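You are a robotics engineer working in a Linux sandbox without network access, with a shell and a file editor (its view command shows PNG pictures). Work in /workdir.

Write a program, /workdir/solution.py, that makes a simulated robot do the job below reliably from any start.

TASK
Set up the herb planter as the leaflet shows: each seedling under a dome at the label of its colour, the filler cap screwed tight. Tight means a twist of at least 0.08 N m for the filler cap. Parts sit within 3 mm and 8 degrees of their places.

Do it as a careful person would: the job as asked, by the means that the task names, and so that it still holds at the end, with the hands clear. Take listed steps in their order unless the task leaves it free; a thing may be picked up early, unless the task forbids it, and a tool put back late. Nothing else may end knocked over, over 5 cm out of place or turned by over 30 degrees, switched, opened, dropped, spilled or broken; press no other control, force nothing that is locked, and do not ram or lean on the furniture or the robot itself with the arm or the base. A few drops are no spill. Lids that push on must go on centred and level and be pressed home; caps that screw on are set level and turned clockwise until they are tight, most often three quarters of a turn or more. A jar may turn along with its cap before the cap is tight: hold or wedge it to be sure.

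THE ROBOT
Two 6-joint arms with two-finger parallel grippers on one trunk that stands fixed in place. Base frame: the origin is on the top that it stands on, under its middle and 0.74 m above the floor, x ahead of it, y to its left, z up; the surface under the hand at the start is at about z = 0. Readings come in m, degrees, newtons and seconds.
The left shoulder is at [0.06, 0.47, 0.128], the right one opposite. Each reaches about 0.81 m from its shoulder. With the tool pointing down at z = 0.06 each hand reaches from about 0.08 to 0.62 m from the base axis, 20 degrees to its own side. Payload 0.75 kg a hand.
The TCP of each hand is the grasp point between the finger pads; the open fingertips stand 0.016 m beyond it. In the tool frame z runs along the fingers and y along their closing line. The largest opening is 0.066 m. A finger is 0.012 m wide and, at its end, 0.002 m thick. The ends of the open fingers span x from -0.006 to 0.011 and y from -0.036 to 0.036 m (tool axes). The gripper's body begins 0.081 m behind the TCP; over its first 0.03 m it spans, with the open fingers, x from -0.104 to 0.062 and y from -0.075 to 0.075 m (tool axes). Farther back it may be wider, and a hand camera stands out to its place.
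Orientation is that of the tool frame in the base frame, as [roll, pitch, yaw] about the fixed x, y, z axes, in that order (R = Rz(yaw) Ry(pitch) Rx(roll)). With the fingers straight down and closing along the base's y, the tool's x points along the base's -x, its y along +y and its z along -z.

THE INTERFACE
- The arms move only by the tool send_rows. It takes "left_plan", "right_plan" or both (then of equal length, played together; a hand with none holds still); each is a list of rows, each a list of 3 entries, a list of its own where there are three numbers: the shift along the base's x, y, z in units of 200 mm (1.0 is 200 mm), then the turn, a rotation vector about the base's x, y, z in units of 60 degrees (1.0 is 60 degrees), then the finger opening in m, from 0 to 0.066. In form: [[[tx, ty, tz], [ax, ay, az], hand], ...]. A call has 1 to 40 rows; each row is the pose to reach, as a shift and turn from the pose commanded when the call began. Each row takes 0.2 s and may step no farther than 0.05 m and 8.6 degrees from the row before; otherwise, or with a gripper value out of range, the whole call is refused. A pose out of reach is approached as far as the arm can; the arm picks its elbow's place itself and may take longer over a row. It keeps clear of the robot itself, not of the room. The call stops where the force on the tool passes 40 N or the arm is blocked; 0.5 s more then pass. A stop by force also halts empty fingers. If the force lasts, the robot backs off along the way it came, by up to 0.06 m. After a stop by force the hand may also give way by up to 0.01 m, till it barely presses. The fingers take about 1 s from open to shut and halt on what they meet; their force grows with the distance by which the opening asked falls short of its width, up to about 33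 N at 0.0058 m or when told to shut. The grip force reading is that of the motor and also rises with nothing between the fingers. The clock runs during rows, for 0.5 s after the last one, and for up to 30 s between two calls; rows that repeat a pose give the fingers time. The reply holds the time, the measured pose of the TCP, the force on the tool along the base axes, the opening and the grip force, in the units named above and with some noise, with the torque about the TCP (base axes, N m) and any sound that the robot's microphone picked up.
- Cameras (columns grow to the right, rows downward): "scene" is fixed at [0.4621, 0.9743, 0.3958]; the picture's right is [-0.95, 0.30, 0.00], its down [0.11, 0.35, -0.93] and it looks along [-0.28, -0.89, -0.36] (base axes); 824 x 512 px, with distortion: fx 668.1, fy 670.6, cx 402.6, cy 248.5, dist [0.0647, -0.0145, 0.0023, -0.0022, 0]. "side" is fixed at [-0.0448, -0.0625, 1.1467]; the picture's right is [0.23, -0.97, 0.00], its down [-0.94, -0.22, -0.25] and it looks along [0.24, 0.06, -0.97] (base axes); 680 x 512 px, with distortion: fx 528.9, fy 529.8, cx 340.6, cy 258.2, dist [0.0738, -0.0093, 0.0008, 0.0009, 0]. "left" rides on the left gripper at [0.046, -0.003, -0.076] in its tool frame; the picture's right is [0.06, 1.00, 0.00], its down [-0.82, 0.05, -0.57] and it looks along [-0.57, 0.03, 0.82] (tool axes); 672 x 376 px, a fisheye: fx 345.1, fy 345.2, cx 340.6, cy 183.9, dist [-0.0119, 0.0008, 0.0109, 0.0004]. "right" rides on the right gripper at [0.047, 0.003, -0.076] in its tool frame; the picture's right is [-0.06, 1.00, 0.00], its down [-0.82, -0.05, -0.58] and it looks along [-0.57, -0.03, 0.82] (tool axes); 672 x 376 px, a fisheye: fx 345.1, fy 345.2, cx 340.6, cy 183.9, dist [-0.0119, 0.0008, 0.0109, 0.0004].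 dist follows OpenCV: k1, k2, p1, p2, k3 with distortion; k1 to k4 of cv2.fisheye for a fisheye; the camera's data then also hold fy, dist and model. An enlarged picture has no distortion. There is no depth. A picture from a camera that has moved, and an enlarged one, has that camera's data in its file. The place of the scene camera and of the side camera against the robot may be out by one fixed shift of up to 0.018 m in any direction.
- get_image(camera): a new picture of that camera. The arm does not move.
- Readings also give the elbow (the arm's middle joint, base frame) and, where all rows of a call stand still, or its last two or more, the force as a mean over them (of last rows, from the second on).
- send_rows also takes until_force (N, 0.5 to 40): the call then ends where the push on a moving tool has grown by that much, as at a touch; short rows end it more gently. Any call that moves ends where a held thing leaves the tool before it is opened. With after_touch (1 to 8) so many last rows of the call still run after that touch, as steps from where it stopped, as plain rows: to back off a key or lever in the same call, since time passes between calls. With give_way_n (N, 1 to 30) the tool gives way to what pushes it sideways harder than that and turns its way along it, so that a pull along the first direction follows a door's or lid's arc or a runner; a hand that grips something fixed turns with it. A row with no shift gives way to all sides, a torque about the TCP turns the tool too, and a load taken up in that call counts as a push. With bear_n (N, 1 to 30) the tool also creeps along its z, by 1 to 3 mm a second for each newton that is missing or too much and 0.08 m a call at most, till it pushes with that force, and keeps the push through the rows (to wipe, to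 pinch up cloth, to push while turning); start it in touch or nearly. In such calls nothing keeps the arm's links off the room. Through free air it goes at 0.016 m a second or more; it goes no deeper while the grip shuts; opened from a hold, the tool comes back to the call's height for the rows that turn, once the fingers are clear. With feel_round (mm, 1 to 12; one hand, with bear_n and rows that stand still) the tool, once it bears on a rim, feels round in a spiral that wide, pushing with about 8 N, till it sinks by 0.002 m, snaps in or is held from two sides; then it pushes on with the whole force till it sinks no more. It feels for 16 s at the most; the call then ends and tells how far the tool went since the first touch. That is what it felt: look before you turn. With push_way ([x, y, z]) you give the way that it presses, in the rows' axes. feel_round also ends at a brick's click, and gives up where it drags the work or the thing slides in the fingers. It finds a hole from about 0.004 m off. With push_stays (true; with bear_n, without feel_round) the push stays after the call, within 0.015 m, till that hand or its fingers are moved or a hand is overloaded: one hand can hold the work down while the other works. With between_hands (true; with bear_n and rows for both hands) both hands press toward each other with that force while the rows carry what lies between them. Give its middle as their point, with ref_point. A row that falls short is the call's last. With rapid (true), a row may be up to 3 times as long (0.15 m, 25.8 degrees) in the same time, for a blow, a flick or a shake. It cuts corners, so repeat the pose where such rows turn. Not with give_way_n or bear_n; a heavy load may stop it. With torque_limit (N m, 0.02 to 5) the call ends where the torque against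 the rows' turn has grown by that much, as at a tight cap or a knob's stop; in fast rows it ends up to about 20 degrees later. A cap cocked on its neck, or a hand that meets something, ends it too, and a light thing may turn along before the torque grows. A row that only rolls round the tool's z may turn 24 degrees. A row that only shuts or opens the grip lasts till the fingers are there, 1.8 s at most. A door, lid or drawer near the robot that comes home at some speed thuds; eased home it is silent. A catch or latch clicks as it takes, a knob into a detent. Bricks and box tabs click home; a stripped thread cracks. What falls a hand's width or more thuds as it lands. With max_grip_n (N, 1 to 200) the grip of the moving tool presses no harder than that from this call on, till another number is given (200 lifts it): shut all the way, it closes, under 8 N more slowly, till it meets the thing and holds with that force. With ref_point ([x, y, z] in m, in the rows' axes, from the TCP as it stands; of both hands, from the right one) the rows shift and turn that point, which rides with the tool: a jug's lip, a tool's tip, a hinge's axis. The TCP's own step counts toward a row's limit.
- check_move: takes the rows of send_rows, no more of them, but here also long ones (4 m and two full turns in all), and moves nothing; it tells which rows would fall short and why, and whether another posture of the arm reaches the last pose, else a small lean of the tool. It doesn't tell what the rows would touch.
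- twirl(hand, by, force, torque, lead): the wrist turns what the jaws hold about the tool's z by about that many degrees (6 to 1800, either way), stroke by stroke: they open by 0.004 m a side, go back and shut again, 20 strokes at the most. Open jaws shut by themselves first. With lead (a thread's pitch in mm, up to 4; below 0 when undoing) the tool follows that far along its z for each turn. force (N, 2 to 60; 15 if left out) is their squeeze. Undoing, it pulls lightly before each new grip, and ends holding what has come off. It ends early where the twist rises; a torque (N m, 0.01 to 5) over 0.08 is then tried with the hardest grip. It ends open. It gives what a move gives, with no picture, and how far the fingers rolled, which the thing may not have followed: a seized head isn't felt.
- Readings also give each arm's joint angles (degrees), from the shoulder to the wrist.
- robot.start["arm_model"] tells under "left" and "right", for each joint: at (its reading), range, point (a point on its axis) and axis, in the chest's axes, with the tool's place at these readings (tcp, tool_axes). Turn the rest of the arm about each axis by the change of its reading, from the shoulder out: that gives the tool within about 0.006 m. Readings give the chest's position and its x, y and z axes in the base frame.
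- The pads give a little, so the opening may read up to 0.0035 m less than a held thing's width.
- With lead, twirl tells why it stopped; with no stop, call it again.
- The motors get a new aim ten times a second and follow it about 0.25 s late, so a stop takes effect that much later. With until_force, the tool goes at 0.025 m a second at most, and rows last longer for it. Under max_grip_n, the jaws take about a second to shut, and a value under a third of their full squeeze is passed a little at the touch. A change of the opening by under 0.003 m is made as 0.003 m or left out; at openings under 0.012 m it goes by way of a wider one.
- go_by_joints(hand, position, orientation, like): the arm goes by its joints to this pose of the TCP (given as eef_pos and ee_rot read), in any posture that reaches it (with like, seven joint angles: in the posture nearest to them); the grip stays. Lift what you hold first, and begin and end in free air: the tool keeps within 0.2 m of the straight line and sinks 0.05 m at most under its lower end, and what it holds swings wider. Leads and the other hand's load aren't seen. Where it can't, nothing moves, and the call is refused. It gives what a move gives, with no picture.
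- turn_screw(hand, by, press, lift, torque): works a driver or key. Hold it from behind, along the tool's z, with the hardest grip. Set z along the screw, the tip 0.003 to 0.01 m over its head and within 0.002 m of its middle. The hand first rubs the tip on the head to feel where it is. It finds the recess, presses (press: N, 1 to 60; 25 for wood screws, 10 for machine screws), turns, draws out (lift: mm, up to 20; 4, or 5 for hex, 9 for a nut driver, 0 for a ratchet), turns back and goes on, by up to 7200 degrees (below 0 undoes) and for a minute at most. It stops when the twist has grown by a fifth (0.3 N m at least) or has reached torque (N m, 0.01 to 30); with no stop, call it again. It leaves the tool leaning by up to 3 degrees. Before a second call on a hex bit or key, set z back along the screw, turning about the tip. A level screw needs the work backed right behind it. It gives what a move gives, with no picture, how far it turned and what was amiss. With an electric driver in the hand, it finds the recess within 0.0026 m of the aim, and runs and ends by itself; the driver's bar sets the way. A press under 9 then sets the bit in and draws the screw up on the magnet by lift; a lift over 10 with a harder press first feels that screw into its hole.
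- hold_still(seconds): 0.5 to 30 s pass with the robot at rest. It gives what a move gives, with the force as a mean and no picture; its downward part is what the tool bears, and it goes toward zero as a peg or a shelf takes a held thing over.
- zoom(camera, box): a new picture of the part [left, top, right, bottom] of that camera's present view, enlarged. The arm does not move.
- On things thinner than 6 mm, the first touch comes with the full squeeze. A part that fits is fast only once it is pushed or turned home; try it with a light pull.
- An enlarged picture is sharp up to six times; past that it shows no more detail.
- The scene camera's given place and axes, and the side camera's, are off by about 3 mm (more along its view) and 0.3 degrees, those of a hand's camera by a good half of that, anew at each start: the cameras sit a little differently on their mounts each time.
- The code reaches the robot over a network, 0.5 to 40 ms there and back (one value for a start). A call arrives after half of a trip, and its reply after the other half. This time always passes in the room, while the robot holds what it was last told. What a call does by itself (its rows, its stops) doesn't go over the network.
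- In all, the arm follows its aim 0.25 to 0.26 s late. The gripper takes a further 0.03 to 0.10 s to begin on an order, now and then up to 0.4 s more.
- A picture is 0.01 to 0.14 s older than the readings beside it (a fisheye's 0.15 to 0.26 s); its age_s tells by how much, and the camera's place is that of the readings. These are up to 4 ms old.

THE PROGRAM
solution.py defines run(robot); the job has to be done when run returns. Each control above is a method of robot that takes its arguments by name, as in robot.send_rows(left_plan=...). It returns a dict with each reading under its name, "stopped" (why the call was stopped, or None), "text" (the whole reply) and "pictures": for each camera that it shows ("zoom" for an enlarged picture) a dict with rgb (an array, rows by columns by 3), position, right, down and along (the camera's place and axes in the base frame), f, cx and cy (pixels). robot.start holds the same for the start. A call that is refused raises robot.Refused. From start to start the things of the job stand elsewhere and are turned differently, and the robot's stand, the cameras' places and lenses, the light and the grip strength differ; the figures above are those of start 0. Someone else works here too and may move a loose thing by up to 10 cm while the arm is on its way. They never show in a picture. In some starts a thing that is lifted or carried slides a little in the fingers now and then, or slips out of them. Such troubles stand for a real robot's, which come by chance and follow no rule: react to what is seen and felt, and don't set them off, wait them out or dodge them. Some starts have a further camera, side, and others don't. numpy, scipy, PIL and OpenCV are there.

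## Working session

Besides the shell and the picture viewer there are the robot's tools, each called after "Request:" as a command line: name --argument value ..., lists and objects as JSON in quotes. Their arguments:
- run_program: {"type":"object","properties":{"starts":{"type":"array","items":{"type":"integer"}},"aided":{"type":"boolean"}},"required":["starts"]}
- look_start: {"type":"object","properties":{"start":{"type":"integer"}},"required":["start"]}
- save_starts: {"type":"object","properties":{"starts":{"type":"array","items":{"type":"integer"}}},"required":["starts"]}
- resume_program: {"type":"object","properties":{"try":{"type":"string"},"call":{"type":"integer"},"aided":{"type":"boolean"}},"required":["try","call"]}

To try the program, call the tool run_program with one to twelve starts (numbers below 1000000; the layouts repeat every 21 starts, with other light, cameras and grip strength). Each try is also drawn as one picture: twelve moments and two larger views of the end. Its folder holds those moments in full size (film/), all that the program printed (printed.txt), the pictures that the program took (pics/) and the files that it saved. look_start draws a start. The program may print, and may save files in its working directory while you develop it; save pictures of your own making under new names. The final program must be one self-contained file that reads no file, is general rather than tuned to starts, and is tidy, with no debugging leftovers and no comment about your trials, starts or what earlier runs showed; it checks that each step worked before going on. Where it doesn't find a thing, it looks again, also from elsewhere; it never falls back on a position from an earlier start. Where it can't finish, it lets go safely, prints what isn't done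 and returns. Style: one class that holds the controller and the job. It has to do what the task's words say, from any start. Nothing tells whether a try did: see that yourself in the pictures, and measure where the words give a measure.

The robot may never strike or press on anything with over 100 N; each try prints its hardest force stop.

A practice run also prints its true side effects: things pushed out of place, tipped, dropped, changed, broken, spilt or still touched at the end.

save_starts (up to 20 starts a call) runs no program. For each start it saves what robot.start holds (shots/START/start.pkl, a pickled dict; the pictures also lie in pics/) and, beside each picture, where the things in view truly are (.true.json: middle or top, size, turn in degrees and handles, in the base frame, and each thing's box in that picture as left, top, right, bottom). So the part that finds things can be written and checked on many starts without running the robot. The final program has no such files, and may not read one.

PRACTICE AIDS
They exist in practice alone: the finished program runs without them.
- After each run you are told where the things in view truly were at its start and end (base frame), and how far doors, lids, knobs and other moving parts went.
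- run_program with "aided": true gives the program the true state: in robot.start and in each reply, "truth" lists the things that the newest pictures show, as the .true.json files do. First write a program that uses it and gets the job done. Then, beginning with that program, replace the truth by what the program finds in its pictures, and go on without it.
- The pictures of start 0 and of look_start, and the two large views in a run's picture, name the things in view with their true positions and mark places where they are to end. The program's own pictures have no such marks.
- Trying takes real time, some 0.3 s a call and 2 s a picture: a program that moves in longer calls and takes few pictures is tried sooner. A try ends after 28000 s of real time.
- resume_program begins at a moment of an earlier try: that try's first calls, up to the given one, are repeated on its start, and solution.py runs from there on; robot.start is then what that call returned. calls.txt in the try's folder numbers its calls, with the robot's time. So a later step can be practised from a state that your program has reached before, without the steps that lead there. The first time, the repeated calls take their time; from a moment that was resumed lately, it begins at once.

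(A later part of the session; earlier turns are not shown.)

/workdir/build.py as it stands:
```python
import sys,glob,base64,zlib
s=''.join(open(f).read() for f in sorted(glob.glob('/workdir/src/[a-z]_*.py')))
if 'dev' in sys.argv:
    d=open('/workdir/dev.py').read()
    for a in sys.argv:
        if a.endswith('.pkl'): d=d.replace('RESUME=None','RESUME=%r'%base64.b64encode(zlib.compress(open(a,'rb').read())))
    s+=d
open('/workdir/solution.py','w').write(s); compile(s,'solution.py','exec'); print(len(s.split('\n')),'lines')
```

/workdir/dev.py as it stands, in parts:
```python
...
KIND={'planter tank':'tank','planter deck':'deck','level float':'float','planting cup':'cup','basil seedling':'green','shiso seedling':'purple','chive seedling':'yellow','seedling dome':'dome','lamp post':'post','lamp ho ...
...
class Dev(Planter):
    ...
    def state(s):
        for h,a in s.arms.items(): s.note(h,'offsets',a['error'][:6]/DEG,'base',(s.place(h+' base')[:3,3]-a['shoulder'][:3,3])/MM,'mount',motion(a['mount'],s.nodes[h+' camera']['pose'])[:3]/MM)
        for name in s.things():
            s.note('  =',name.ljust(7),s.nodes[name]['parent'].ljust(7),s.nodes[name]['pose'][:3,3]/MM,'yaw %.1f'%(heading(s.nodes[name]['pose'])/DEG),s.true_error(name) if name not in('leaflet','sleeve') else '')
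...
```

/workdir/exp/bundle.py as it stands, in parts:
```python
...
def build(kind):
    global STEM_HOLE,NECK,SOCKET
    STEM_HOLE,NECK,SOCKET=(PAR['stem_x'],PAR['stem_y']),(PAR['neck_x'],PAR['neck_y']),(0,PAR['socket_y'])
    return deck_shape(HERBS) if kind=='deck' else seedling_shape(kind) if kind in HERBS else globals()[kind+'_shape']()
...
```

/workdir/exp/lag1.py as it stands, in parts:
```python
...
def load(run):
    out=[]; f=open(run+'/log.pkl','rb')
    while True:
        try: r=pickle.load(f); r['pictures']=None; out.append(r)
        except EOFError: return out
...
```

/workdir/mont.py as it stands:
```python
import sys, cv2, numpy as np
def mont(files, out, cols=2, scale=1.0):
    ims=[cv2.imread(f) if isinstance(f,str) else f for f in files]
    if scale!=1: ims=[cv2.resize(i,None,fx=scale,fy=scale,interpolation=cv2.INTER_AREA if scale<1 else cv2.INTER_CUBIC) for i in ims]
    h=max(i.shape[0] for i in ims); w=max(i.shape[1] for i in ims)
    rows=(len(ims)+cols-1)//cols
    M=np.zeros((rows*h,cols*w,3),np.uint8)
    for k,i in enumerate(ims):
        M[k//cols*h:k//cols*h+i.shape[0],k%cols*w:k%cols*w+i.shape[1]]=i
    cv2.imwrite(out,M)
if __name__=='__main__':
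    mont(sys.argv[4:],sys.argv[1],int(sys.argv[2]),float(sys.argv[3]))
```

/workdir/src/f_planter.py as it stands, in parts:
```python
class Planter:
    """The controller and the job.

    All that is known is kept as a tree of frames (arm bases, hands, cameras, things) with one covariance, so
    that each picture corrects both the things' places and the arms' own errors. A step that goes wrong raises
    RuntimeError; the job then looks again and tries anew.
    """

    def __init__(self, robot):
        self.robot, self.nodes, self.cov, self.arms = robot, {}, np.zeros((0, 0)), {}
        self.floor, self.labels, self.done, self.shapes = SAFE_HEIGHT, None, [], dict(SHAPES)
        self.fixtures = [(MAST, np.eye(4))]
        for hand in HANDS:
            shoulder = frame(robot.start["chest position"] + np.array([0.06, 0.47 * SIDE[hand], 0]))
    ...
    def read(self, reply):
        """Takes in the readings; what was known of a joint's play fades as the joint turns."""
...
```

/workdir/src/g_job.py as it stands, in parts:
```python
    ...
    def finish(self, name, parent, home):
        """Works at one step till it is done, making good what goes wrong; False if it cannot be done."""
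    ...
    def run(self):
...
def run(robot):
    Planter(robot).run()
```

```bash
cd /workdir && python3 - <<'EOF'
import json,glob
for k in range(20):
    out=[]
    for f in sorted(glob.glob(f'/workdir/shots/{k}/pics/*.true.json')):
        for t in json.load(open(f))['things']:
            if not any(u['name']==t['name'] and max(abs(a-b) for a,b in zip(u['centre'],t['centre']))<.003 for u in out): out.append(t)
    print(k,len(out),end='; ')
print([t['name'] for t in out])
EOF
time python3 exp/dry.py 4 && grep -E "PLAN|DONE|FAILED|TROUBLE|screw" tmp/dev.txt | cut -c1-150
```

```text
0 16; 1 16; 2 16; 3 16; 4 16; 5 16; 6 16; 7 16; 8 16; 9 16; 10 16; 11 16; 12 16; 13 16; 14 16; 15 16; 16 16; 17 16; 18 16; 19 16; ['planter tank', 'level float', 'planter deck', 'planting cup', 'basil seedling', 'seedling dome', 'planting cup', 'shiso seedling', 'seedling dome', 'planting cup', 'chive seedling', 'seedling dome', 'lamp post', 'lamp hood', 'filler cap', 'seedling holder']
Traceback (most recent call last):
  File "<string>", line 1834, in run
  File "<string>", line 1724, in run
  File "<string>", line 1828, in survey
  File "<string>", line 1459, in survey
  File "<string>", line 1442, in take_in
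  File "/workdir/exp/dry.py", line 33, in search
    kind=name.split()[0]; c=[t for t in s.truth if KIND.get(t['name'])==kind]; t=c[min(len(c)-1,int(name[-1])-1 if ' ' in name else 0)]
                                                                                 ~^^^^^^^^^^^^^^^^^^^^^^^^^^^^^^^^^^^^^^^^^^^^^^^^^^^^^
IndexError: list index out of range

calls 13 real 1
real	0m2.098s
user	0m2.630s
sys	0m0.235s
```

```bash
cd /workdir && python3 - <<'EOF'
s=open('/workdir/exp/dry.py').read()
s=s.replace("c=[t for t in s.truth if KIND.get(t['name'])==kind];","c=[t for t in s.truth if KIND.get(t['name'])==kind.replace('stand','post')];")
open('/workdir/exp/dry.py','w').write(s)
EOF
time python3 exp/dry.py 4 && grep -E "PLAN|DONE|FAILED|TROUBLE|screw" tmp/dev.txt | cut -c1-120
```

```text
The planter is set up.
calls 399 real 19
  44     0     3 PLAN float right lean 7 cost 0.4 None
  68     0     4 DONE float [ 0.00  0.00 -0.35] [-0.01 -0.06 -0.01] {'name': 'level float', 'centre': [0.447, -0.395, 0.
  68     0     4 PLAN deck right lean 0 cost 0.3 None
  95     0     5 DONE deck [ 0.01  0.01 -0.64] [ 0.00  0.03  0.02] {'name': 'planter deck', 'centre': [0.401, -0.071, 0.
  95     0     5 PLAN cap right lean 0 cost 0.3 None
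 127     0     6 screw 39.0005 None 0 0 [ 0.00  0.00 -0.00  0.00  0.00  0.00] [ 169.53 -153.10   97.70] 0.0332 ['']
 128     0     6 screw 78.0012 torque 0 0 [ 0.00  0.00  0.00  0.00 -0.00  0.00] [ 169.54 -153.07   97.41] 0.0332 ['']
 129     0     6 screw 117.0020 torque 0 0 [ 0.00  0.00  0.00 -0.00 -0.00  0.00] [ 169.55 -153.05   97.12] 0.0332 ['']
 133     0     7 DONE cap [ 0.01  0.02 -0.54] [ 0.01  0.05  0.03] {'name': 'filler cap', 'centre': [0.384, -0.385, 0.008
 133     0     7 PLAN cup 1 left lean 15 cost 0.6 None
 156     0     8 DONE cup 1 [ 0.00  0.00 -0.16] [ 0.01  0.05 -0.01] {'name': 'planting cup', 'centre': [0.117, 0.22, 0.0
 156     0     8 PLAN cup 2 left lean 7 cost 0.2 None
 180     0     9 DONE cup 2 [-0.00  0.01 -0.46] [ 0.00 -0.01 -0.01] {'name': 'planting cup', 'centre': [0.117, 0.22, 0.0
 180     0     9 PLAN cup 3 left lean 0 cost 0.0 None
 203     0    10 DONE cup 3 [-0.00  0.01 -0.84] [-0.00 -0.03 -0.02] {'name': 'planting cup', 'centre': [0.117, 0.22, 0.0
 203     0    11 PLAN green left lean 15 cost 0.6 None
 227     0    11 DONE green [-0.00  0.02 -0.81] [-0.00  0.01  0.00] {'name': 'basil seedling', 'centre': [0.338, 0.149, 
 227     0    12 PLAN purple left lean 0 cost 0.1 None
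 250     0    12 DONE purple [-0.00  0.00 -0.78] [ 0.01  0.00 -0.00] {'name': 'shiso seedling', 'centre': [0.445, 0.328,
 250     0    13 PLAN yellow left lean 0 cost 0.0 None
 273     0    14 DONE yellow [-0.00  0.02 -0.89] [-0.00 -0.01 -0.01] {'name': 'chive seedling', 'centre': [0.342, 0.224,
 273     0    14 PLAN dome 1 right lean 0 cost 0.0 None
 296     0    15 DONE dome 1 [-0.01  0.01 -0.65] [-0.00  0.01  0.01] {'name': 'seedling dome', 'centre': [0.215, -0.247,
 296     0    15 PLAN dome 2 right lean 0 cost 0.0 None
 319     0    16 DONE dome 2 [ 0.01  0.01 -0.64] [-0.00 -0.00  0.01] {'name': 'seedling dome', 'centre': [0.215, -0.247,
 319     0    16 PLAN dome 3 right lean 7 cost 0.4 None
 343     0    17 DONE dome 3 [-0.00  0.02 -0.51] [-0.01 -0.03 -0.00] {'name': 'seedling dome', 'centre': [0.215, -0.247,
 343     0    17 PLAN post right lean 0 cost 0.1 None
 369     0    18 DONE post [ 0.01  0.01 -0.95] [ 0.01 -0.00  0.01] {'name': 'lamp post', 'centre': [0.341, -0.514, 0.084
 369     0    18 PLAN hood left lean -15 cost 1.1 None
 396     0    19 DONE hood [-0.01 -0.00 -0.69] [ 0.00  0.01 -0.00] {'name': 'lamp hood', 'centre': [0.567, 0.302, 0.015]
real	0m19.899s
user	0m26.879s
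sys	0m1.439s
```

Request:
run_program --starts '[0,4,9,12]' --aided true

```text
start 0: the program ran to its end; ended at 830 s after 335 calls; force stops 0; side effects: none; picture: runs/010_start0/film.png
truly, at the start (base frame, m): planter tank middle [0.218, 0.074, 0.035], turned -94.0 degrees; level float middle [0.525, -0.233, 0.045], turned 39.0 degrees; planter deck middle [0.384, 0.065, 0.021], turned -91.0 degrees; planting cup middle [0.071, 0.277, 0.024], turned -131.0 degrees; basil seedling middle [0.31, 0.299, 0.044], turned -90.0 degrees; seedling dome middle [0.275, -0.158, 0.035], turned -106.0 degrees; planting cup middle [0.178, 0.311, 0.024], turned 155.0 degrees; shiso seedling middle [0.328, 0.536, 0.04], turned -144.0 degrees; seedling dome middle [0.171, -0.136, 0.035], turned -81.0 degrees; planting cup middle [0.217, 0.411, 0.024], turned 12.0 degrees; chive seedling middle [0.31, 0.45, 0.044], turned -136.0 degrees; seedling dome middle [0.051, -0.32, 0.035], turned -74.0 degrees; lamp post middle [0.289, -0.376, 0.084], turned -126.0 degrees; lamp hood middle [0.423, 0.374, 0.015], turned -91.0 degrees; filler cap middle [0.367, -0.197, 0.008], turned -136.0 degrees; post holder middle [0.289, -0.376, 0.014], turned -126.0 degrees
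truly, at the end (base frame, m): planter tank middle [0.218, 0.074, 0.035], turned -94.0 degrees; level float middle [0.249, -0.052, 0.053], turned 111.0 degrees; planter deck middle [0.218, 0.074, 0.085], turned -94.0 degrees; planting cup middle [0.2, -0.011, 0.066], turned -120.0 degrees; basil seedling middle [0.211, 0.158, 0.086], turned -123.0 degrees; seedling dome middle [0.275, -0.158, 0.035], turned -106.0 degrees; planting cup middle [0.211, 0.159, 0.066], turned 136.0 degrees; shiso seedling middle [0.328, 0.536, 0.04], turned -144.0 degrees; seedling dome middle [0.171, -0.136, 0.035], turned -81.0 degrees; planting cup middle [0.206, 0.075, 0.066], turned -6.0 degrees; chive seedling middle [0.31, 0.45, 0.044], turned -136.0 degrees; seedling dome middle [0.051, -0.32, 0.035], turned -74.0 degrees; lamp post middle [0.289, -0.376, 0.084], turned -126.0 degrees; lamp hood middle [0.423, 0.374, 0.015], turned -91.0 degrees; filler cap middle [0.267, 0.197, 0.086], turned 152.0 degrees; post holder middle [0.289, -0.376, 0.014], turned -126.0 degrees
cap: the cap is not where it was
green: the green is not in the grip
purple: the purple is not in the grip
purple: the purple is not in the grip
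purple: the purple is not in the grip
purple: the purple is not in the grip
purple: the purple is not in the grip
purple: the purple is not in the grip
purple: the purple is not in the grip
purple: the purple is not in the grip
purple: the purple is not in the grip
purple: the purple is not in the grip
Not done: purple, yellow, dome 1, dome 2, dome 3, post, hood
calls 335 real 843

start 4: the program ran to its end; ended at 786 s after 327 calls; force stops 0; side effects: none; picture: runs/010_start4/film.png
truly, at the start (base frame, m): planter tank middle [0.175, -0.021, 0.035], turned 106.0 degrees; level float middle [0.447, -0.395, 0.045], turned -35.0 degrees; planter deck middle [0.401, -0.071, 0.021], turned -87.0 degrees; planting cup middle [0.117, 0.22, 0.024], turned -64.0 degrees; basil seedling middle [0.338, 0.149, 0.044], turned -93.0 degrees; seedling dome middle [0.215, -0.247, 0.035], turned 33.0 degrees; planting cup middle [0.155, 0.361, 0.024], turned 86.0 degrees; shiso seedling middle [0.445, 0.328, 0.04], turned 164.0 degrees; seedling dome middle [0.303, -0.311, 0.035], turned 84.0 degrees; planting cup middle [0.227, 0.275, 0.024], turned -76.0 degrees; chive seedling middle [0.342, 0.224, 0.044], turned -23.0 degrees; seedling dome middle [0.208, -0.373, 0.035], turned 152.0 degrees; lamp post middle [0.341, -0.514, 0.084], turned -55.0 degrees; lamp hood middle [0.567, 0.302, 0.015], turned 85.0 degrees; filler cap middle [0.384, -0.385, 0.008], turned -162.0 degrees; seedling holder middle [0.342, 0.224, 0.012], turned -93.0 degrees
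truly, at the end (base frame, m): planter tank middle [0.176, -0.02, 0.035], turned 107.0 degrees; level float middle [0.104, 0.088, 0.053], turned -165.0 degrees; planter deck middle [0.176, -0.019, 0.085], turned 107.0 degrees; planting cup middle [0.188, -0.017, 0.066], turned -17.0 degrees; basil seedling middle [0.341, 0.152, 0.044], turned -90.0 degrees; seedling dome middle [0.215, -0.247, 0.035], turned 33.0 degrees; planting cup middle [0.164, 0.065, 0.066], turned 62.0 degrees; shiso seedling middle [0.445, 0.328, 0.04], turned 164.0 degrees; seedling dome middle [0.303, -0.311, 0.035], turned 84.0 degrees; planting cup middle [0.212, -0.098, 0.066], turned 102.0 degrees; chive seedling middle [0.343, 0.226, 0.044], turned -22.0 degrees; seedling dome middle [0.208, -0.373, 0.035], turned 152.0 degrees; lamp post middle [0.341, -0.514, 0.084], turned -55.0 degrees; lamp hood middle [0.567, 0.302, 0.015], turned 85.0 degrees; filler cap middle [0.173, -0.152, 0.086], turned 80.0 degrees; post holder middle [0.341, -0.514, 0.014], turned -55.0 degrees
cap: the cap is not in the grip
cup 1: the tank is not where it was
cup 1: no free way for the left arm
cup 1: no free way for the left arm
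green: the green is not in the grip
green: the green is not in the grip
green: the green is not in the grip
green: the green is not in the grip
green: the green is not in the grip
green: the green is not in the grip
green: the green is not in the grip
green: the green is not in the grip
green: the green is not in the grip
green: the green is not in the grip
Not done: green, purple, yellow, dome 1, dome 2, dome 3, post, hood
calls 327 real 807

start 9: the program ran to its end; ended at 814 s after 248 calls; force stops 0; side effects: none; picture: runs/010_start9/film.png
truly, at the start (base frame, m): planter tank middle [0.241, -0.072, 0.035], turned -101.0 degrees; level float middle [0.362, -0.439, 0.045], turned 142.0 degrees; planter deck middle [0.422, -0.158, 0.021], turned -91.0 degrees; planting cup middle [0.192, 0.223, 0.024], turned -145.0 degrees; basil seedling middle [0.475, 0.084, 0.04], turned -54.0 degrees; seedling dome middle [0.108, -0.305, 0.035], turned -176.0 degrees; planting cup middle [0.271, 0.401, 0.024], turned 74.0 degrees; shiso seedling middle [0.34, 0.3, 0.044], turned -62.0 degrees; seedling dome middle [0.292, -0.345, 0.035], turned -149.0 degrees; planting cup middle [0.081, 0.32, 0.024], turned -164.0 degrees; chive seedling middle [0.33, 0.225, 0.044], turned -27.0 degrees; seedling dome middle [0.245, -0.491, 0.035], turned -10.0 degrees; lamp post middle [0.459, -0.473, 0.084], turned -70.0 degrees; lamp hood middle [0.469, 0.283, 0.015], turned 90.0 degrees; filler cap middle [0.413, -0.367, 0.008], turned -116.0 degrees; seedling holder middle [0.33, 0.225, 0.012], turned -97.0 degrees
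truly, at the end (base frame, m): planter tank middle [0.241, -0.072, 0.035], turned -101.0 degrees; level float middle [0.228, 0.056, 0.053], turned -19.0 degrees; planter deck middle [0.422, -0.158, 0.021], turned -91.0 degrees; planting cup middle [0.192, 0.223, 0.024], turned -145.0 degrees; basil seedling middle [0.475, 0.084, 0.04], turned -54.0 degrees; seedling dome middle [0.108, -0.305, 0.035], turned -176.0 degrees; planting cup middle [0.271, 0.401, 0.024], turned 74.0 degrees; shiso seedling middle [0.34, 0.3, 0.044], turned -62.0 degrees; seedling dome middle [0.292, -0.345, 0.035], turned -149.0 degrees; planting cup middle [0.081, 0.32, 0.024], turned -164.0 degrees; chive seedling middle [0.33, 0.225, 0.044], turned -27.0 degrees; seedling dome middle [0.245, -0.491, 0.035], turned -10.0 degrees; lamp post middle [0.459, -0.473, 0.084], turned -70.0 degrees; lamp hood middle [0.469, 0.283, 0.015], turned 90.0 degrees; filler cap middle [0.413, -0.367, 0.008], turned -116.0 degrees; post holder middle [0.459, -0.473, 0.014], turned -70.0 degrees
float: the float is not where it was
Not done: float, deck, cap, cup 1, cup 2, cup 3, green, purple, yellow, dome 1, dome 2, dome 3, post, hood
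calls 248 real 710

start 12: the program ran to its end; ended at 707 s after 208 calls; force stops 0; side effects: none; picture: runs/010_start12/film.png
truly, at the start (base frame, m): planter tank middle [0.232, -0.067, 0.035], turned 93.0 degrees; level float middle [0.328, -0.253, 0.045], turned 31.0 degrees; planter deck middle [0.402, -0.055, 0.021], turned 90.0 degrees; planting cup middle [0.054, 0.187, 0.024], turned 149.0 degrees; basil seedling middle [0.376, 0.176, 0.044], turned -90.0 degrees; seedling dome middle [0.219, -0.286, 0.035], turned -27.0 degrees; planting cup middle [0.075, 0.087, 0.024], turned 28.0 degrees; shiso seedling middle [0.169, 0.361, 0.04], turned -115.0 degrees; seedling dome middle [0.317, -0.331, 0.035], turned -155.0 degrees; planting cup middle [0.153, 0.219, 0.024], turned 69.0 degrees; chive seedling middle [0.376, 0.251, 0.044], turned -20.0 degrees; seedling dome middle [0.236, -0.434, 0.035], turned 168.0 degrees; lamp post middle [0.38, -0.491, 0.084], turned -106.0 degrees; lamp hood middle [0.633, 0.259, 0.015], turned -96.0 degrees; filler cap middle [0.449, -0.391, 0.008], turned 89.0 degrees; seedling holder middle [0.376, 0.251, 0.012], turned -90.0 degrees
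truly, at the end (base frame, m): planter tank middle [0.232, -0.067, 0.035], turned 93.0 degrees; level float middle [0.328, -0.253, 0.045], turned 31.0 degrees; planter deck middle [0.402, -0.055, 0.021], turned 90.0 degrees; planting cup middle [0.054, 0.187, 0.024], turned 149.0 degrees; basil seedling middle [0.376, 0.176, 0.044], turned -90.0 degrees; seedling dome middle [0.219, -0.286, 0.035], turned -27.0 degrees; planting cup middle [0.075, 0.087, 0.024], turned 28.0 degrees; shiso seedling middle [0.169, 0.361, 0.04], turned -115.0 degrees; seedling dome middle [0.317, -0.331, 0.035], turned -155.0 degrees; planting cup middle [0.153, 0.219, 0.024], turned 69.0 degrees; chive seedling middle [0.376, 0.251, 0.044], turned -20.0 degrees; seedling dome middle [0.236, -0.434, 0.035], turned 168.0 degrees; lamp post middle [0.38, -0.491, 0.084], turned -106.0 degrees; lamp hood middle [0.633, 0.259, 0.015], turned -96.0 degrees; filler cap middle [0.449, -0.391, 0.008], turned 89.0 degrees; post holder middle [0.38, -0.491, 0.014], turned -106.0 degrees
Not done: float, deck, cap, cup 1, cup 2, cup 3, green, purple, yellow, dome 1, dome 2, dome 3, post, hood
calls 208 real 608
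```

```bash
cd /workdir
for k in 0 4; do echo == $k; grep -E "PLAN|DONE|FAILED|TROUBLE|screw|REPLY|MISSING|width" runs/010_start$k/dev.txt | cut -c1-260 | grep -v "width 6[56]" | head -60; done
```

```text
== 0
   1     2     1 REPLY None ["left joints allow a turn about the tool's z of: [180.0, -160.0]"]
   2     5     3 REPLY None ["right joints allow a turn about the tool's z of: [160.0, -180.0]"]
   3    12     7 REPLY None ["left joints allow a turn about the tool's z of: [80.0, -260.0]"]
   4    15    10 REPLY None ["left joints allow a turn about the tool's z of: [60.0, -280.0]"]
   6    21    16 REPLY None ["left joints allow a turn about the tool's z of: [70.0, -270.0]"]
   8    28    23 REPLY None ["left joints allow a turn about the tool's z of: [120.0, -220.0]"]
  10    32    27 REPLY None ["left joints allow a turn about the tool's z of: [190.0, -150.0]"]
  12    39    33 REPLY None ["left joints allow a turn about the tool's z of: [200.0, -150.0]"]
  14    49    45 REPLY None ["left joints allow a turn about the tool's z of: [230.0, -110.0]"]
  16    57    55 REPLY None ["left joints allow a turn about the tool's z of: [270.0, -70.0]"]
  18    67    64 REPLY None ["left joints allow a turn about the tool's z of: [180.0, -160.0]"]
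  19    69    65 REPLY None ["left joints allow a turn about the tool's z of: [180.0, -160.0]"]
  21    77    73 REPLY None ["left joints allow a turn about the tool's z of: [150.0, -200.0]"]
  23    84    81 REPLY None ["left joints allow a turn about the tool's z of: [180.0, -160.0]"]
  24    92    86 REPLY None ["right joints allow a turn about the tool's z of: [260.0, -80.0]"]
  25    95    88 REPLY None ["right joints allow a turn about the tool's z of: [280.0, -70.0]"]
  27    99    92 REPLY None ["right joints allow a turn about the tool's z of: [270.0, -80.0]"]
  29   106    99 REPLY None ["right joints allow a turn about the tool's z of: [220.0, -120.0]"]
  31   111   104 REPLY None ["right joints allow a turn about the tool's z of: [150.0, -190.0]"]
  33   118   111 REPLY None ["right joints allow a turn about the tool's z of: [150.0, -200.0]"]
  35   125   118 REPLY None ["right joints allow a turn about the tool's z of: [110.0, -230.0]"]
  37   131   126 REPLY None ["right joints allow a turn about the tool's z of: [70.0, -270.0]"]
  39   141   133 REPLY None ["right joints allow a turn about the tool's z of: [160.0, -180.0]"]
  40   143   135 REPLY None ["right joints allow a turn about the tool's z of: [160.0, -180.0]"]
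  42   149   140 REPLY None ["right joints allow a turn about the tool's z of: [190.0, -150.0]"]
  44   153   145 REPLY None ["right joints allow a turn about the tool's z of: [160.0, -180.0]"]
  44   153   145 MISSING ['labels']
  45   161   150 REPLY None ["left joints allow a turn about the tool's z of: [230.0, -110.0]"]
  46   161   154 PLAN float right lean 0 cost 0.1 None
  47   170   159 REPLY None ["left joints allow a turn about the tool's z of: [180.0, -160.0]"]
  48   177   164 REPLY None ["right joints allow a turn about the tool's z of: [140.0, -200.0]"]
  50   179   167 REPLY None ["right joints allow a turn about the tool's z of: [140.0, -200.0]"]
  52   182   171 REPLY None ["right joints allow a turn about the tool's z of: [140.0, -200.0]"]
  53   182   171 REPLY None ["right joints allow a turn about the tool's z of: [140.0, -200.0]"]
  53   182   171 grip right 0.0000 width 7.2
  54   186   174 REPLY None ["right joints allow a turn about the tool's z of: [140.0, -200.0]"]
  55   192   180 REPLY None ["right joints allow a turn about the tool's z of: [180.0, -160.0]"]
  57   195   187 REPLY None ["right joints allow a turn about the tool's z of: [180.0, -160.0]"]
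  59   197   191 REPLY None ["right joints allow a turn about the tool's z of: [180.0, -160.0]"]
  60   198   192 REPLY None ["right joints allow a turn about the tool's z of: [180.0, -160.0]"]
  61   200   194 REPLY None ["right joints allow a turn about the tool's z of: [180.0, -160.0]"]
  62   201   195 REPLY None ["right joints allow a turn about the tool's z of: [180.0, -160.0]"]
  63   203   197 REPLY None ["right joints allow a turn about the tool's z of: [180.0, -160.0]"]
  64   204   199 REPLY None ["right joints allow a turn about the tool's z of: [180.0, -160.0]"]
  64   204   199 grip right 0.0298 width 29.9
  65   206   200 REPLY None ["right joints allow a turn about the tool's z of: [180.0, -160.0]"]
  66   207   201 REPLY None ["right joints allow a turn about the tool's z of: [180.0, -160.0]"]
  67   207   203 DONE float [-0.28 -0.12  0.28] [-0.30 -0.01 -0.06] {'name': 'level float', 'centre': [0.25, -0.052, 0.053], 'size': [0.024, 0.024, 0.089], 'yaw': 111.0, 'tilt': 0, 'foot_top_z': [0.008, 0.097]}
  67   207   203 PLAN deck left lean 0 cost 0.1 None
  68   215   207 REPLY None ["right joints allow a turn about the tool's z of: [160.0, -180.0]"]
  69   224   211 REPLY None ["left joints allow a turn about the tool's z of: [130.0, -210.0]"]
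  70   225   212 REPLY None ["left joints allow a turn about the tool's z of: [130.0, -210.0]"]
  72   227   215 REPLY None ["left joints allow a turn about the tool's z of: [130.0, -210.0]"]
  74   230   219 REPLY None ["left joints allow a turn about the tool's z of: [130.0, -210.0]"]
  75   231   220 REPLY None ["left joints allow a turn about the tool's z of: [130.0, -210.0]"]
  76   232   221 REPLY None ["left joints allow a turn about the tool's z of: [130.0, -210.0]"]
  76   232   221 grip left 0.0000 width 25.5
  77   234   223 REPLY None ["left joints allow a turn about the tool's z of: [130.0, -210.0]"]
  78   240   230 REPLY None ["left joints allow a turn about the tool's z of: [140.0, -200.0]"]
  80   242   234 REPLY None ["left joints allow a turn about the tool's z of: [140.0, -200.0]"]
== 4
   1     5     3 REPLY None ["left joints allow a turn about the tool's z of: [180.0, -160.0]"]
   2     8     5 REPLY None ["right joints allow a turn about the tool's z of: [160.0, -180.0]"]
   3    15     9 REPLY None ["left joints allow a turn about the tool's z of: [80.0, -260.0]"]
   4    19    11 REPLY None ["left joints allow a turn about the tool's z of: [60.0, -280.0]"]
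   6    26    20 REPLY None ["left joints allow a turn about the tool's z of: [70.0, -270.0]"]
   8    33    26 REPLY None ["left joints allow a turn about the tool's z of: [120.0, -220.0]"]
  10    38    32 REPLY None ["left joints allow a turn about the tool's z of: [190.0, -150.0]"]
  12    45    37 REPLY None ["left joints allow a turn about the tool's z of: [200.0, -150.0]"]
  14    55    51 REPLY None ["left joints allow a turn about the tool's z of: [230.0, -110.0]"]
  16    61    59 REPLY None ["left joints allow a turn about the tool's z of: [270.0, -70.0]"]
  18    73    69 REPLY None ["left joints allow a turn about the tool's z of: [180.0, -160.0]"]
  19    74    70 REPLY None ["left joints allow a turn about the tool's z of: [180.0, -160.0]"]
  21    82    77 REPLY None ["left joints allow a turn about the tool's z of: [150.0, -190.0]"]
  23    88    84 REPLY None ["left joints allow a turn about the tool's z of: [180.0, -160.0]"]
  24    95    87 REPLY None ["right joints allow a turn about the tool's z of: [260.0, -80.0]"]
  25    99    89 REPLY None ["right joints allow a turn about the tool's z of: [280.0, -60.0]"]
  27   105    95 REPLY None ["right joints allow a turn about the tool's z of: [310.0, -30.0]"]
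  29   113   102 REPLY None ["right joints allow a turn about the tool's z of: [210.0, -130.0]"]
  31   118   107 REPLY None ["right joints allow a turn about the tool's z of: [150.0, -190.0]"]
  33   125   114 REPLY None ["right joints allow a turn about the tool's z of: [140.0, -200.0]"]
  35   132   121 REPLY None ["right joints allow a turn about the tool's z of: [110.0, -230.0]"]
  37   138   128 REPLY None ["right joints allow a turn about the tool's z of: [70.0, -280.0]"]
  39   148   135 REPLY None ["right joints allow a turn about the tool's z of: [160.0, -180.0]"]
  40   149   136 REPLY None ["right joints allow a turn about the tool's z of: [160.0, -180.0]"]
  42   155   141 REPLY None ["right joints allow a turn about the tool's z of: [190.0, -150.0]"]
  44   159   146 REPLY None ["right joints allow a turn about the tool's z of: [160.0, -180.0]"]
  44   159   146 MISSING []
  44   159   147 PLAN float right lean 7 cost 0.4 None
  45   164   149 REPLY None ["right joints allow a turn about the tool's z of: [170.0, -170.0]"]
  47   166   152 REPLY None ["right joints allow a turn about the tool's z of: [170.0, -170.0]"]
  49   168   155 REPLY None ["right joints allow a turn about the tool's z of: [170.0, -170.0]"]
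  50   169   157 REPLY None ["right joints allow a turn about the tool's z of: [170.0, -170.0]"]
  51   171   157 REPLY None ["right joints allow a turn about the tool's z of: [170.0, -170.0]"]
  52   172   158 REPLY None ["right joints allow a turn about the tool's z of: [170.0, -170.0]"]
  52   172   158 grip right 0.0000 width 7.0
  53   175   161 REPLY None ["right joints allow a turn about the tool's z of: [170.0, -170.0]"]
  54   183   169 REPLY None ["right joints allow a turn about the tool's z of: [280.0, -70.0]"]
  55   188   173 REPLY None ["right joints allow a turn about the tool's z of: [320.0, -20.0]"]
  57   192   178 REPLY None ["right joints allow a turn about the tool's z of: [320.0, -20.0]"]
  59   193   182 REPLY None ["right joints allow a turn about the tool's z of: [320.0, -20.0]"]
  60   195   183 REPLY None ["right joints allow a turn about the tool's z of: [320.0, -20.0]"]
  61   196   185 REPLY None ["right joints allow a turn about the tool's z of: [320.0, -20.0]"]
  62   197   186 REPLY None ["right joints allow a turn about the tool's z of: [320.0, -20.0]"]
  63   199   187 REPLY None ["right joints allow a turn about the tool's z of: [320.0, -20.0]"]
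  64   200   189 REPLY None ["right joints allow a turn about the tool's z of: [320.0, -20.0]"]
  65   201   190 REPLY None ["right joints allow a turn about the tool's z of: [320.0, -20.0]"]
  65   201   190 grip right 0.0298 width 29.8
  66   203   192 REPLY None ["right joints allow a turn about the tool's z of: [320.0, -20.0]"]
  67   204   192 REPLY None ["right joints allow a turn about the tool's z of: [320.0, -20.0]"]
  68   204   195 DONE float [ 0.75 -0.63  0.69] [ 0.05 -0.04 -0.04] {'name': 'level float', 'centre': [0.103, 0.087, 0.053], 'size': [0.024, 0.024, 0.089], 'yaw': -165.0, 'tilt': 0, 'foot_top_z': [0.008, 0.097]}
  68   204   195 PLAN deck right lean 0 cost 0.3 None
  69   213   200 REPLY None ["right joints allow a turn about the tool's z of: [190.0, -150.0]"]
  70   219   204 REPLY None ["right joints allow a turn about the tool's z of: [50.0, -290.0]"]
  71   223   206 REPLY None ["right joints allow a turn about the tool's z of: [40.0, -310.0]"]
  73   225   208 REPLY None ["right joints allow a turn about the tool's z of: [40.0, -310.0]"]
  75   227   211 REPLY None ["right joints allow a turn about the tool's z of: [40.0, -310.0]"]
  76   228   211 REPLY None ["right joints allow a turn about the tool's z of: [40.0, -310.0]"]
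  76   228   211 grip right 0.0000 width 25.5
  77   230   214 REPLY None ["right joints allow a turn about the tool's z of: [40.0, -310.0]"]
  78   239   222 REPLY None ["right joints allow a turn about the tool's z of: [170.0, -170.0]"]
```

```bash
cd /workdir && sed -i "s/extra=\[l for l in r\['text'\].split('\\\\n') if l and not/extra=[l for l in r['text'].split('\\\\n') if l and 'joints allow' not in l and not/" dev.py && grep -n "extra=" dev.py | cut -c1-150; for k in 0 4 9 12; do sed -i -E '/REPLY None \["(left|right) joints allow[^"]*"\]$/d' runs/010_start$k/dev.txt; done
cat > show.sh <<'EOF'
#!/bin/bash
# show.sh RUN START from to [grep]
awk -v a=$3 -v b=$4 '$1>=a && $1<=b' runs/$1_start$2/dev.txt | grep -E "${5:-.}" | sed -E 's/\[ +/[/g; s/ +/ /g' | cut -c1-${W:-170}
EOF
chmod +x show.sh; for k in 0 4; do echo == $k; W=230 ./show.sh 010 $k 0 999 "screw|REPLY" | sed -E "s/\[('|\")(chest|right_|left_|right joints|left joints).*//" ; done
```

```text
32:        extra=[l for l in r['text'].split('\n') if l and 'joints allow' not in l and not l.startswith(('left_','right_','chest','t:'))]
== 0
 149 407 411 screw 38.7696 None [0.27, 0.35, 0.07] [5.0, -6.1, 5.6] [0.03 -0.77 -0.05 -0.05 -0.32 0.36] [266.10 196.90 99.70] 0.0331 
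 150 411 417 screw 77.6023 None [0.06, 0.18, -0.04] [3.7, -3.4, 5.0] [0.04 -0.74 -0.03 -0.24 -0.33 0.29] [266.20 196.90 99.60] 0.0331 
 151 414 422 screw 116.5098 None [0.11, 0.26, 0.02] [1.6, -2.4, 3.6] [0.08 -0.74 -0.05 -0.03 -0.30 0.22] [266.20 196.90 99.20] 0.0331 
 152 419 428 screw 155.3809 None [0.13, 0.42, 0.08] [4.2, -2.8, 4.8] [-0.11 -0.73 -0.07 0.07 -0.34 0.25] [266.00 197.00 98.90] 0.0331 
 153 422 434 screw 194.1415 None [0.26, 0.46, 0.06] [2.0, -2.4, 5.2] [-0.02 -0.72 -0.07 0.05 -0.33 0.36] [266.00 197.00 98.60] 0.0331 
 154 426 440 screw 233.0085 None [0.2, 0.33, 0.08] [1.6, -2.1, 4.0] [0.01 -0.73 -0.10 0.06 -0.27 0.26] [266.20 197.10 98.10] 0.0331 
 155 430 447 screw 272.0574 None [0.12, 0.33, 0.11] [1.2, -2.3, 3.9] [-0.02 -0.78 -0.03 0.03 -0.33 0.07] [266.30 197.00 97.80] 0.0331 
 156 433 452 screw 308.0399 None [0.08, 0.36, 0.03] [3.6, -1.8, 4.1] [-0.07 -0.75 -0.08 -0.08 -0.27 0.14] [265.90 196.90 97.40] 0.0331 
 168 465 483 screw 38.7974 None [0.0, -0.09, -0.03] [0.0, -0.6, 2.7] [0.05 -0.64 -0.08 -0.13 -0.17 0.35] [265.80 197.40 97.50] 0.0328 
 169 468 490 screw 77.6003 None [-0.2, -0.24, 0.01] [0.6, -3.4, 2.1] [0.12 -0.64 -0.07 -0.18 -0.06 0.34] [266.30 197.30 97.20] 0.0328 
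 170 472 497 screw 116.3622 None [-0.32, -0.14, 0.04] [2.1, 0.2, 1.6] [-0.20 -0.58 -0.17 -0.08 0.09 0.38] [266.20 197.10 96.80] 0.0328 
 171 476 504 screw 155.3396 None [-0.26, -0.11, 0.03] [2.3, -0.1, 0.2] [-0.16 -0.63 -0.08 0.03 -0.01 0.17] [266.00 196.80 96.60] 0.0328 
 172 480 511 screw 194.6313 None [0.06, 0.15, 0.01] [-0.2, -0.3, 1.3] [0.00 -0.69 0.01 0.14 -0.24 -0.15] [265.80 197.10 96.30] 0.0328 
 173 484 520 REPLY stopped in row 16 (left hand): the torque grew by the amount asked; the commanded pose is now the measured one 
 173 484 520 screw 232.4322 stopped in row 16 (left hand): the torque grew by the amount asked; the commanded pose is now the measured one [0.26, 0.3, 0.02] [2.5, -3.0, 4.3] [-0.00 -0.64 -0.21 -0.01 -0.00 0.00] [265.60 197.10 95.4
 174 486 522 REPLY stopped in row 3 (left hand): the torque grew by the amount asked; the commanded pose is now the measured one 
 174 486 522 screw 233.7782 stopped in row 3 (left hand): the torque grew by the amount asked; the commanded pose is now the measured one [0.32, 0.29, -0.14] [2.8, -2.6, 3.5] [-0.00 -0.64 -0.21 -0.01 -0.00 0.00] [265.90 197.20 95.
== 4
 134 343 334 screw 38.8935 None [-0.34, 0.14, 0.1] [2.0, 4.1, 6.5] [0.03 -0.65 -0.13 0.06 -0.32 0.20] [169.60 -150.90 104.60] 0.0332 
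 135 348 340 screw 77.8236 None [-0.3, 0.16, -0.02] [2.4, 1.7, 6.1] [0.21 -0.60 -0.20 0.11 -0.38 0.16] [169.70 -151.60 104.20] 0.0332 
 136 353 347 screw 116.7563 None [-0.25, 0.29, -0.03] [-0.5, -2.4, 1.6] [0.19 -0.55 -0.45 0.16 -0.38 0.16] [169.60 -151.90 103.90] 0.0332 
 137 357 353 screw 155.6030 None [-0.04, 0.05, -0.01] [1.5, 0.4, 2.8] [0.12 -0.61 -0.16 0.13 -0.50 0.24] [169.20 -151.60 103.70] 0.0332 
 138 361 358 screw 194.5016 None [-0.01, -0.05, 0.04] [-1.5, -2.0, 1.8] [-0.04 -0.64 -0.14 0.01 -0.45 0.19] [168.70 -151.20 103.30] 0.0332 
 139 364 363 screw 233.6417 None [-0.14, 0.2, 0.0] [-1.1, -2.5, 2.5] [-0.11 -0.66 -0.16 -0.05 -0.28 -0.05] [168.50 -150.60 102.80] 0.0332 
 140 368 368 screw 272.5314 None [-0.49, 0.01, 0.0] [0.6, 7.0, 5.4] [-0.12 -0.69 -0.13 -0.18 -0.16 0.20] [168.80 -150.10 102.40] 0.0332 
 141 372 373 screw 308.6273 None [0.34, 0.0, 0.0] [-0.1, -1.3, -0.5] [0.02 -0.63 -0.14 -0.16 -0.02 -0.00] [169.30 -149.90 102.40] 0.0332 
 153 402 403 screw 38.9897 None [-0.22, 0.0, 0.06] [1.2, 1.2, 3.9] [0.06 -0.60 -0.20 0.12 -0.23 0.14] [170.00 -150.60 101.20] 0.0332 
 154 407 413 screw 78.1799 None [-0.05, 0.12, 0.01] [2.2, -2.1, 2.6] [0.24 -0.75 -0.02 0.29 -0.53 -0.06] [170.50 -150.90 100.80] 0.0332 
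 155 413 423 screw 117.1292 None [0.07, 0.18, 0.01] [0.4, -5.2, 1.5] [0.22 -0.56 -0.27 0.17 -0.38 0.18] [169.80 -151.50 100.40] 0.0332 
 156 418 430 screw 156.5861 None [-0.05, 0.02, 0.02] [-0.6, -4.0, 4.7] [0.02 -0.64 -0.19 0.31 -0.48 -0.33] [169.10 -151.20 100.00] 0.0332 
 157 422 437 screw 195.7878 None [-0.24, -0.13, 0.07] [-1.1, 0.9, 3.3] [-0.21 -0.67 -0.16 0.09 -0.44 -0.07] [168.60 -150.70 99.60] 0.0332 
 158 425 444 REPLY stopped in row 15 (right hand): the torque grew by the amount asked; the commanded pose is now the measured one 
 158 425 444 screw 233.0099 stopped in row 15 (right hand): the torque grew by the amount asked; the commanded pose is now the measured one [-0.39, 0.06, -0.01] [1.4, 3.7, 3.8] [-0.00 -0.64 -0.23 0.01 0.01 0.00] [168.20 -149.70 99
 159 426 446 REPLY stopped in row 3 (right hand): the torque grew by the amount asked; the commanded pose is now the measured one 
 159 426 446 screw 235.0742 stopped in row 3 (right hand): the torque grew by the amount asked; the commanded pose is now the measured one [-0.31, 0.0, -0.17] [0.0, 3.2, 3.5] [-0.00 -0.64 -0.23 0.01 0.01 0.00] [167.50 -149.50 99.3
```

```bash
cd /workdir && for k in 0 4 9 12; do echo == $k; W=200 ./show.sh 010 $k 0 999 "TROUBLE|MISSING|DONE|PLAN|width" | grep -v -E "grip (left|right) 0.0[1-9]" | sed -E "s/\{'name.*centre'/ /; s/'size.*'tilt'/tilt/; s/RuntimeError//" | awk '!/purple|green/ || c++<8' | awk '!/width/ || d++<11'; done
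```

```text
== 0
 44 153 145 MISSING ['labels']
 46 161 154 PLAN float right lean 0 cost 0.1 None
 53 182 171 grip right 0.0000 width 7.2
 67 207 203 DONE float [-0.28 -0.12 0.28] [-0.30 -0.01 -0.06]  : [0.25, -0.052, 0.053], tilt: 0, 'foot_top_z': [0.008, 0.0
 67 207 203 PLAN deck left lean 0 cost 0.1 None
 76 232 221 grip left 0.0000 width 25.5
 94 268 266 DONE deck [0.21 0.09 0.44] [-0.12 -0.01 0.06]  : [0.218, 0.073, 0.085], tilt: 0, 'foot_top_z': [0.064, 0.106]}
 94 268 275 PLAN cap right lean 0 cost 2.4 [0.08 -0.09]
 97 292 289 TROUBLE : the cap is not where it was
 99 297 301 PLAN cap right lean 0 cost 2.4 [0.08 -0.09]
 105 314 314 grip right 0.0000 width 33.3
 116 333 338 PLAN cap left lean 0 cost 0.3 None
 128 364 361 grip left 0.0000 width 33.3
 148 403 406 grip left 0.0000 width 33.6
 167 461 476 grip left 0.0000 width 33.3
 178 490 528 DONE cap [-0.05 0.21 -4.08] [-0.11 -0.44 -0.11]  : [0.267, 0.197, 0.086], tilt: 0, 'foot_top_z': [0.078, 0.094
 178 490 528 PLAN cup 1 left lean 0 cost 0.0 None
 184 504 541 grip left 0.0000 width 49.9
 197 525 570 DONE cup 1 [0.55 0.37 0.05] [0.18 -0.11 0.25]  : [0.211, 0.159, 0.066], tilt: 0, 'foot_top_z': [0.042, 0.09]
 197 525 571 PLAN cup 2 left lean 0 cost 0.1 None
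 203 540 584 grip left 0.0000 width 50.2
 216 566 617 DONE cup 2 [-0.15 0.33 -0.04] [0.21 -0.20 0.23]  : [0.206, 0.075, 0.066], tilt: 0, 'foot_top_z': [0.042, 0.09
 216 566 617 PLAN cup 3 left lean 0 cost 0.0 None
 222 582 631 grip left 0.0000 width 49.0
 237 609 666 DONE cup 3 [0.66 0.21 0.23] [0.10 -0.20 0.05]  : [0.2, -0.011, 0.066], tilt: 0, 'foot_top_z': [0.042, 0.09]
 237 609 667 PLAN green left lean 0 cost 0.0 None
 244 627 682 grip left 0.0000 width 42.3
 244 627 682 TROUBLE : the green is not in the grip
 245 628 683 PLAN green left lean 0 cost 0.0 None
 251 644 696 grip left 0.0000 width 38.9
 263 666 722 DONE green [0.45 0.18 1.05] [-0.03 0.05 -0.05]  : [0.211, 0.158, 0.086], tilt: 0, 'foot_top_z': [0.046, 0
 263 666 722 PLAN purple left lean 0 cost 0.0 None
 269 681 733 TROUBLE : the purple is not in the grip
 270 682 734 PLAN purple left lean 0 cost 0.0 None
 276 696 745 TROUBLE : the purple is not in the grip
== 4
 44 159 146 MISSING []
 44 159 147 PLAN float right lean 7 cost 0.4 None
 52 172 158 grip right 0.0000 width 7.0
 68 204 195 DONE float [0.75 -0.63 0.69] [0.05 -0.04 -0.04]  : [0.103, 0.087, 0.053], tilt: 0, 'foot_top_z': [0.008, 0.09
 68 204 195 PLAN deck right lean 0 cost 0.3 None
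 76 228 211 grip right 0.0000 width 25.5
 95 266 258 DONE deck [0.28 0.07 -0.19] [-0.03 -0.06 0.00]  : [0.176, -0.021, 0.085], tilt: 0, 'foot_top_z': [0.064, 0.106]}
 95 266 258 PLAN cap right lean 0 cost 0.3 None
 103 291 276 grip right 0.0000 width 33.3
 125 330 318 grip right 0.0000 width 37.2
 125 330 318 TROUBLE : the cap is not in the grip
 133 339 328 grip right 0.0000 width 33.7
 152 398 397 grip right 0.0000 width 34.8
 163 430 451 DONE cap [-0.12 -0.02 -4.15] [-0.62 0.02 0.07]  : [0.173, -0.152, 0.086], tilt: 0, 'foot_top_z': [0.078, 0.094]
 163 430 451 PLAN cup 1 left lean 15 cost 0.6 None
 170 450 467 grip left 0.0000 width 50.7
 174 464 483 TROUBLE : the tank is not where it was
 175 465 485 grip left 0.0000 width 49.5
 180 488 514 TROUBLE : no free way for the left arm
 181 494 519 grip left 0.0000 width 49.5
 181 494 520 TROUBLE : no free way for the left arm
 182 496 521 grip left 0.0000 width 49.5
 192 510 542 PLAN cup 1 left lean 15 cost 0.6 None
 200 527 558 grip left 0.0000 width 50.2
 214 554 592 DONE cup 1 [-0.48 0.29 -0.51] [-0.06 -0.07 -0.12]  : [0.212, -0.098, 0.066], tilt: 0, 'foot_top_z': [0.042, 
 214 554 592 PLAN cup 2 left lean 0 cost 0.1 None
 234 594 636 DONE cup 2 [-0.49 0.04 -0.05] [-0.04 -0.12 -0.01]  : [0.188, -0.017, 0.066], tilt: 0, 'foot_top_z': [0.042, 
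 234 594 636 PLAN cup 3 left lean 7 cost 0.1 None
 253 633 679 DONE cup 3 [-0.12 -0.18 -0.04] [-0.04 -0.12 0.00]  : [0.164, 0.065, 0.066], tilt: 0, 'foot_top_z': [0.042, 0.
 253 633 679 PLAN green left lean 15 cost 0.6 None
 259 646 690 TROUBLE : the green is not in the grip
 260 647 692 PLAN green left lean 15 cost 0.6 None
 266 662 704 TROUBLE : the green is not in the grip
 267 662 705 PLAN green left lean 15 cost 0.6 None
 273 676 716 TROUBLE : the green is not in the grip
 274 678 718 PLAN green left lean 15 cost 0.6 None
 280 692 730 TROUBLE : the green is not in the grip
== 9
 45 166 153 MISSING ['sleeve']
 136 464 403 PLAN float right lean 7 cost 0.4 None
 143 480 417 grip right 0.0000 width 7.2
 162 515 454 TROUBLE : the float is not where it was
== 12
 44 164 155 MISSING ['labels', 'cup 3']
```

```bash
cd /workdir && grep -h "0.0000 width" runs/010_start0/dev.txt | tail -12 | awk '{printf "%s ", $NF}'; echo;  grep -h "0.0000 width" runs/010_start4/dev.txt | tail -10 | awk '{printf "%s ", $NF}'; echo; ./show.sh 010 0 238 262 "steer|grip|green|lower|doubt"; python3 mont.py tmp/m.jpg 2 0.6 runs/010_start0/v/0241.jpg runs/010_start0/v/0266.jpg runs/010_start0/v/0263.jpg runs/010_start4/v/0257.jpg 2>&1 | tail -1; ls runs/010_start0/v | tr '\n' ' ' | cut -c400-700
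```

```text
42.3 38.9 43.8 43.8 45.2 45.5 46.1 42.9 44.9 44.1 44.1 44.9 
42.7 44.4 44.5 40.6 44.9 44.2 44.0 44.0 40.6 45.1 
 240 620 674 green True sh 0.80 len 45 shown 0.81 chi 0.4 d [0.10 -0.23 0.02] [0.03 0.09 -0.00] err [1.39 3.37 -0.59] tilt 0.1/0
 241 623 676 steer left free miss [0.24 -0.28 -0.12] rot [0.09 0.14 -0.13] z 103.9 lag [-0.10 -0.56 -0.26 -0.01 -0.01 0.14]
 242 623 678 green True sh 0.81 len 59 shown 0.81 chi 1.0 d [-0.39 0.34 0.18] [0.02 0.18 0.00] err [1.42 3.39 -0.59] tilt 0.1/0
 243 626 680 steer left touch miss [-0.32 -0.11 -0.49] rot [-0.06 0.05 0.03] z 66.9 lag [0.04 -0.65 -0.08 0.00 -0.11 -0.10]
 244 627 682 grip left 0.0000 width 42.3
 244 627 682 TROUBLE RuntimeError: the green is not in the grip
 245 628 682 grip left 0.0623 width 62.1
 245 628 683 PLAN green left lean 0 cost 0.0 None
 247 637 689 green True sh 0.79 len 44 shown 0.81 chi 0.4 d [-0.09 0.13 -0.20] [-0.04 0.13 -0.00] err [1.50 3.37 -0.59] tilt 0.1/0
 248 639 691 steer left free miss [0.00 -0.38 0.73] rot [-0.21 0.08 0.11] z 103.9 lag [-0.08 -0.59 -0.30 0.15 0.13 -0.16]
 249 639 693 green True sh 0.83 len 62 shown 0.81 chi 0.3 d [-0.24 0.16 0.18] [0.05 0.19 0.00] err [1.52 3.38 -0.59] tilt 0.1/0
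 250 642 695 steer left touch miss [-0.43 -0.48 0.40] rot [0.07 -0.02 0.22] z 66.9 lag [-0.18 -0.72 -0.14 -0.05 -0.03 0.07]
 251 644 696 grip left 0.0000 width 38.9
 252 646 698 steer left free miss [0.72 -0.24 0.97] rot [-0.14 -0.09 -0.09] z 124.5 lag [-0.04 -0.96 -0.71 0.16 0.28 -0.19]
 254 652 705 green True sh 0.70 len 81 shown 0.94 chi 1.1 d [0.43 -0.63 -0.01] [-0.37 0.24 0.00] err [2.11 2.85 -0.38] tilt 0.3/0
 255 656 708 steer left free miss [-0.14 0.49 -0.45] rot [-0.04 0.10 0.28] z 126.9 lag [0.12 -0.86 -0.03 0.09 -0.13 0.10]
 256 656 711 green True sh 0.69 len 69 shown 0.68 chi 0.8 d [0.01 0.06 0.30] [-0.08 0.04 0.00] err [3.11 2.25 0.36] tilt 0.2/0
 256 656 711 doubt cup 1 green 0.36
 257 659 713 steer left free miss [-0.17 0.36 0.17] rot [-0.04 0.08 -0.02] z 120.8 lag [-0.04 -0.87 -0.09 0.13 0.03 0.09]
 258 660 715 steer left touch miss [0.39 -0.86 -0.60] rot [-0.04 -0.12 -0.03] z 112.8 lag [-0.03 -0.71 -0.14 0.14 -0.27 -0.19]
 258 660 715 lower green 0.0050 0.0056
 259 662 717 steer left touch miss [-0.47 0.99 -3.68] rot [-0.05 0.48 0.06] z 104.8 lag [-0.01 -0.47 0.19 0.14 -0.24 -0.11]
 259 662 717 lower green -0.0030 0.0007
 260 662 717 grip left 0.0602 width 60.0
 261 665 719 steer left free miss [1.15 -0.58 0.13] rot [-0.16 -0.17 -0.09] z 163.1 lag [-0.10 -1.08 -0.59 0.08 0.03 0.02]
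 262 666 719 grip left 0.0660 width 65.8

6.jpg 0160.jpg 0163.jpg 0165.jpg 0178.jpg 0180.jpg 0182.jpg 0187.jpg 0189.jpg 0197.jpg 0199.jpg 0201.jpg 0207.jpg 0209.jpg 0216.jpg 0218.jpg 0220.jpg 0226.jpg 0228.jpg 0237.jpg 0240.jpg 0242.jpg 0247.jpg 0249.jpg 0254.jpg 0256.jpg 0263.jpg 0265.jpg 0267.jpg 0272.jpg 0274.jpg 0279.jpg 0281.jpg 0286.jp
```

```bash
cd /workdir && python3 mont.py tmp/m.jpg 2 0.6 runs/010_start0/v/0242.jpg runs/010_start0/v/0254.jpg runs/010_start0/v/0263.jpg runs/010_start0/v/0267.jpg 2>&1 | tail -1
```

```text
(no output)
```

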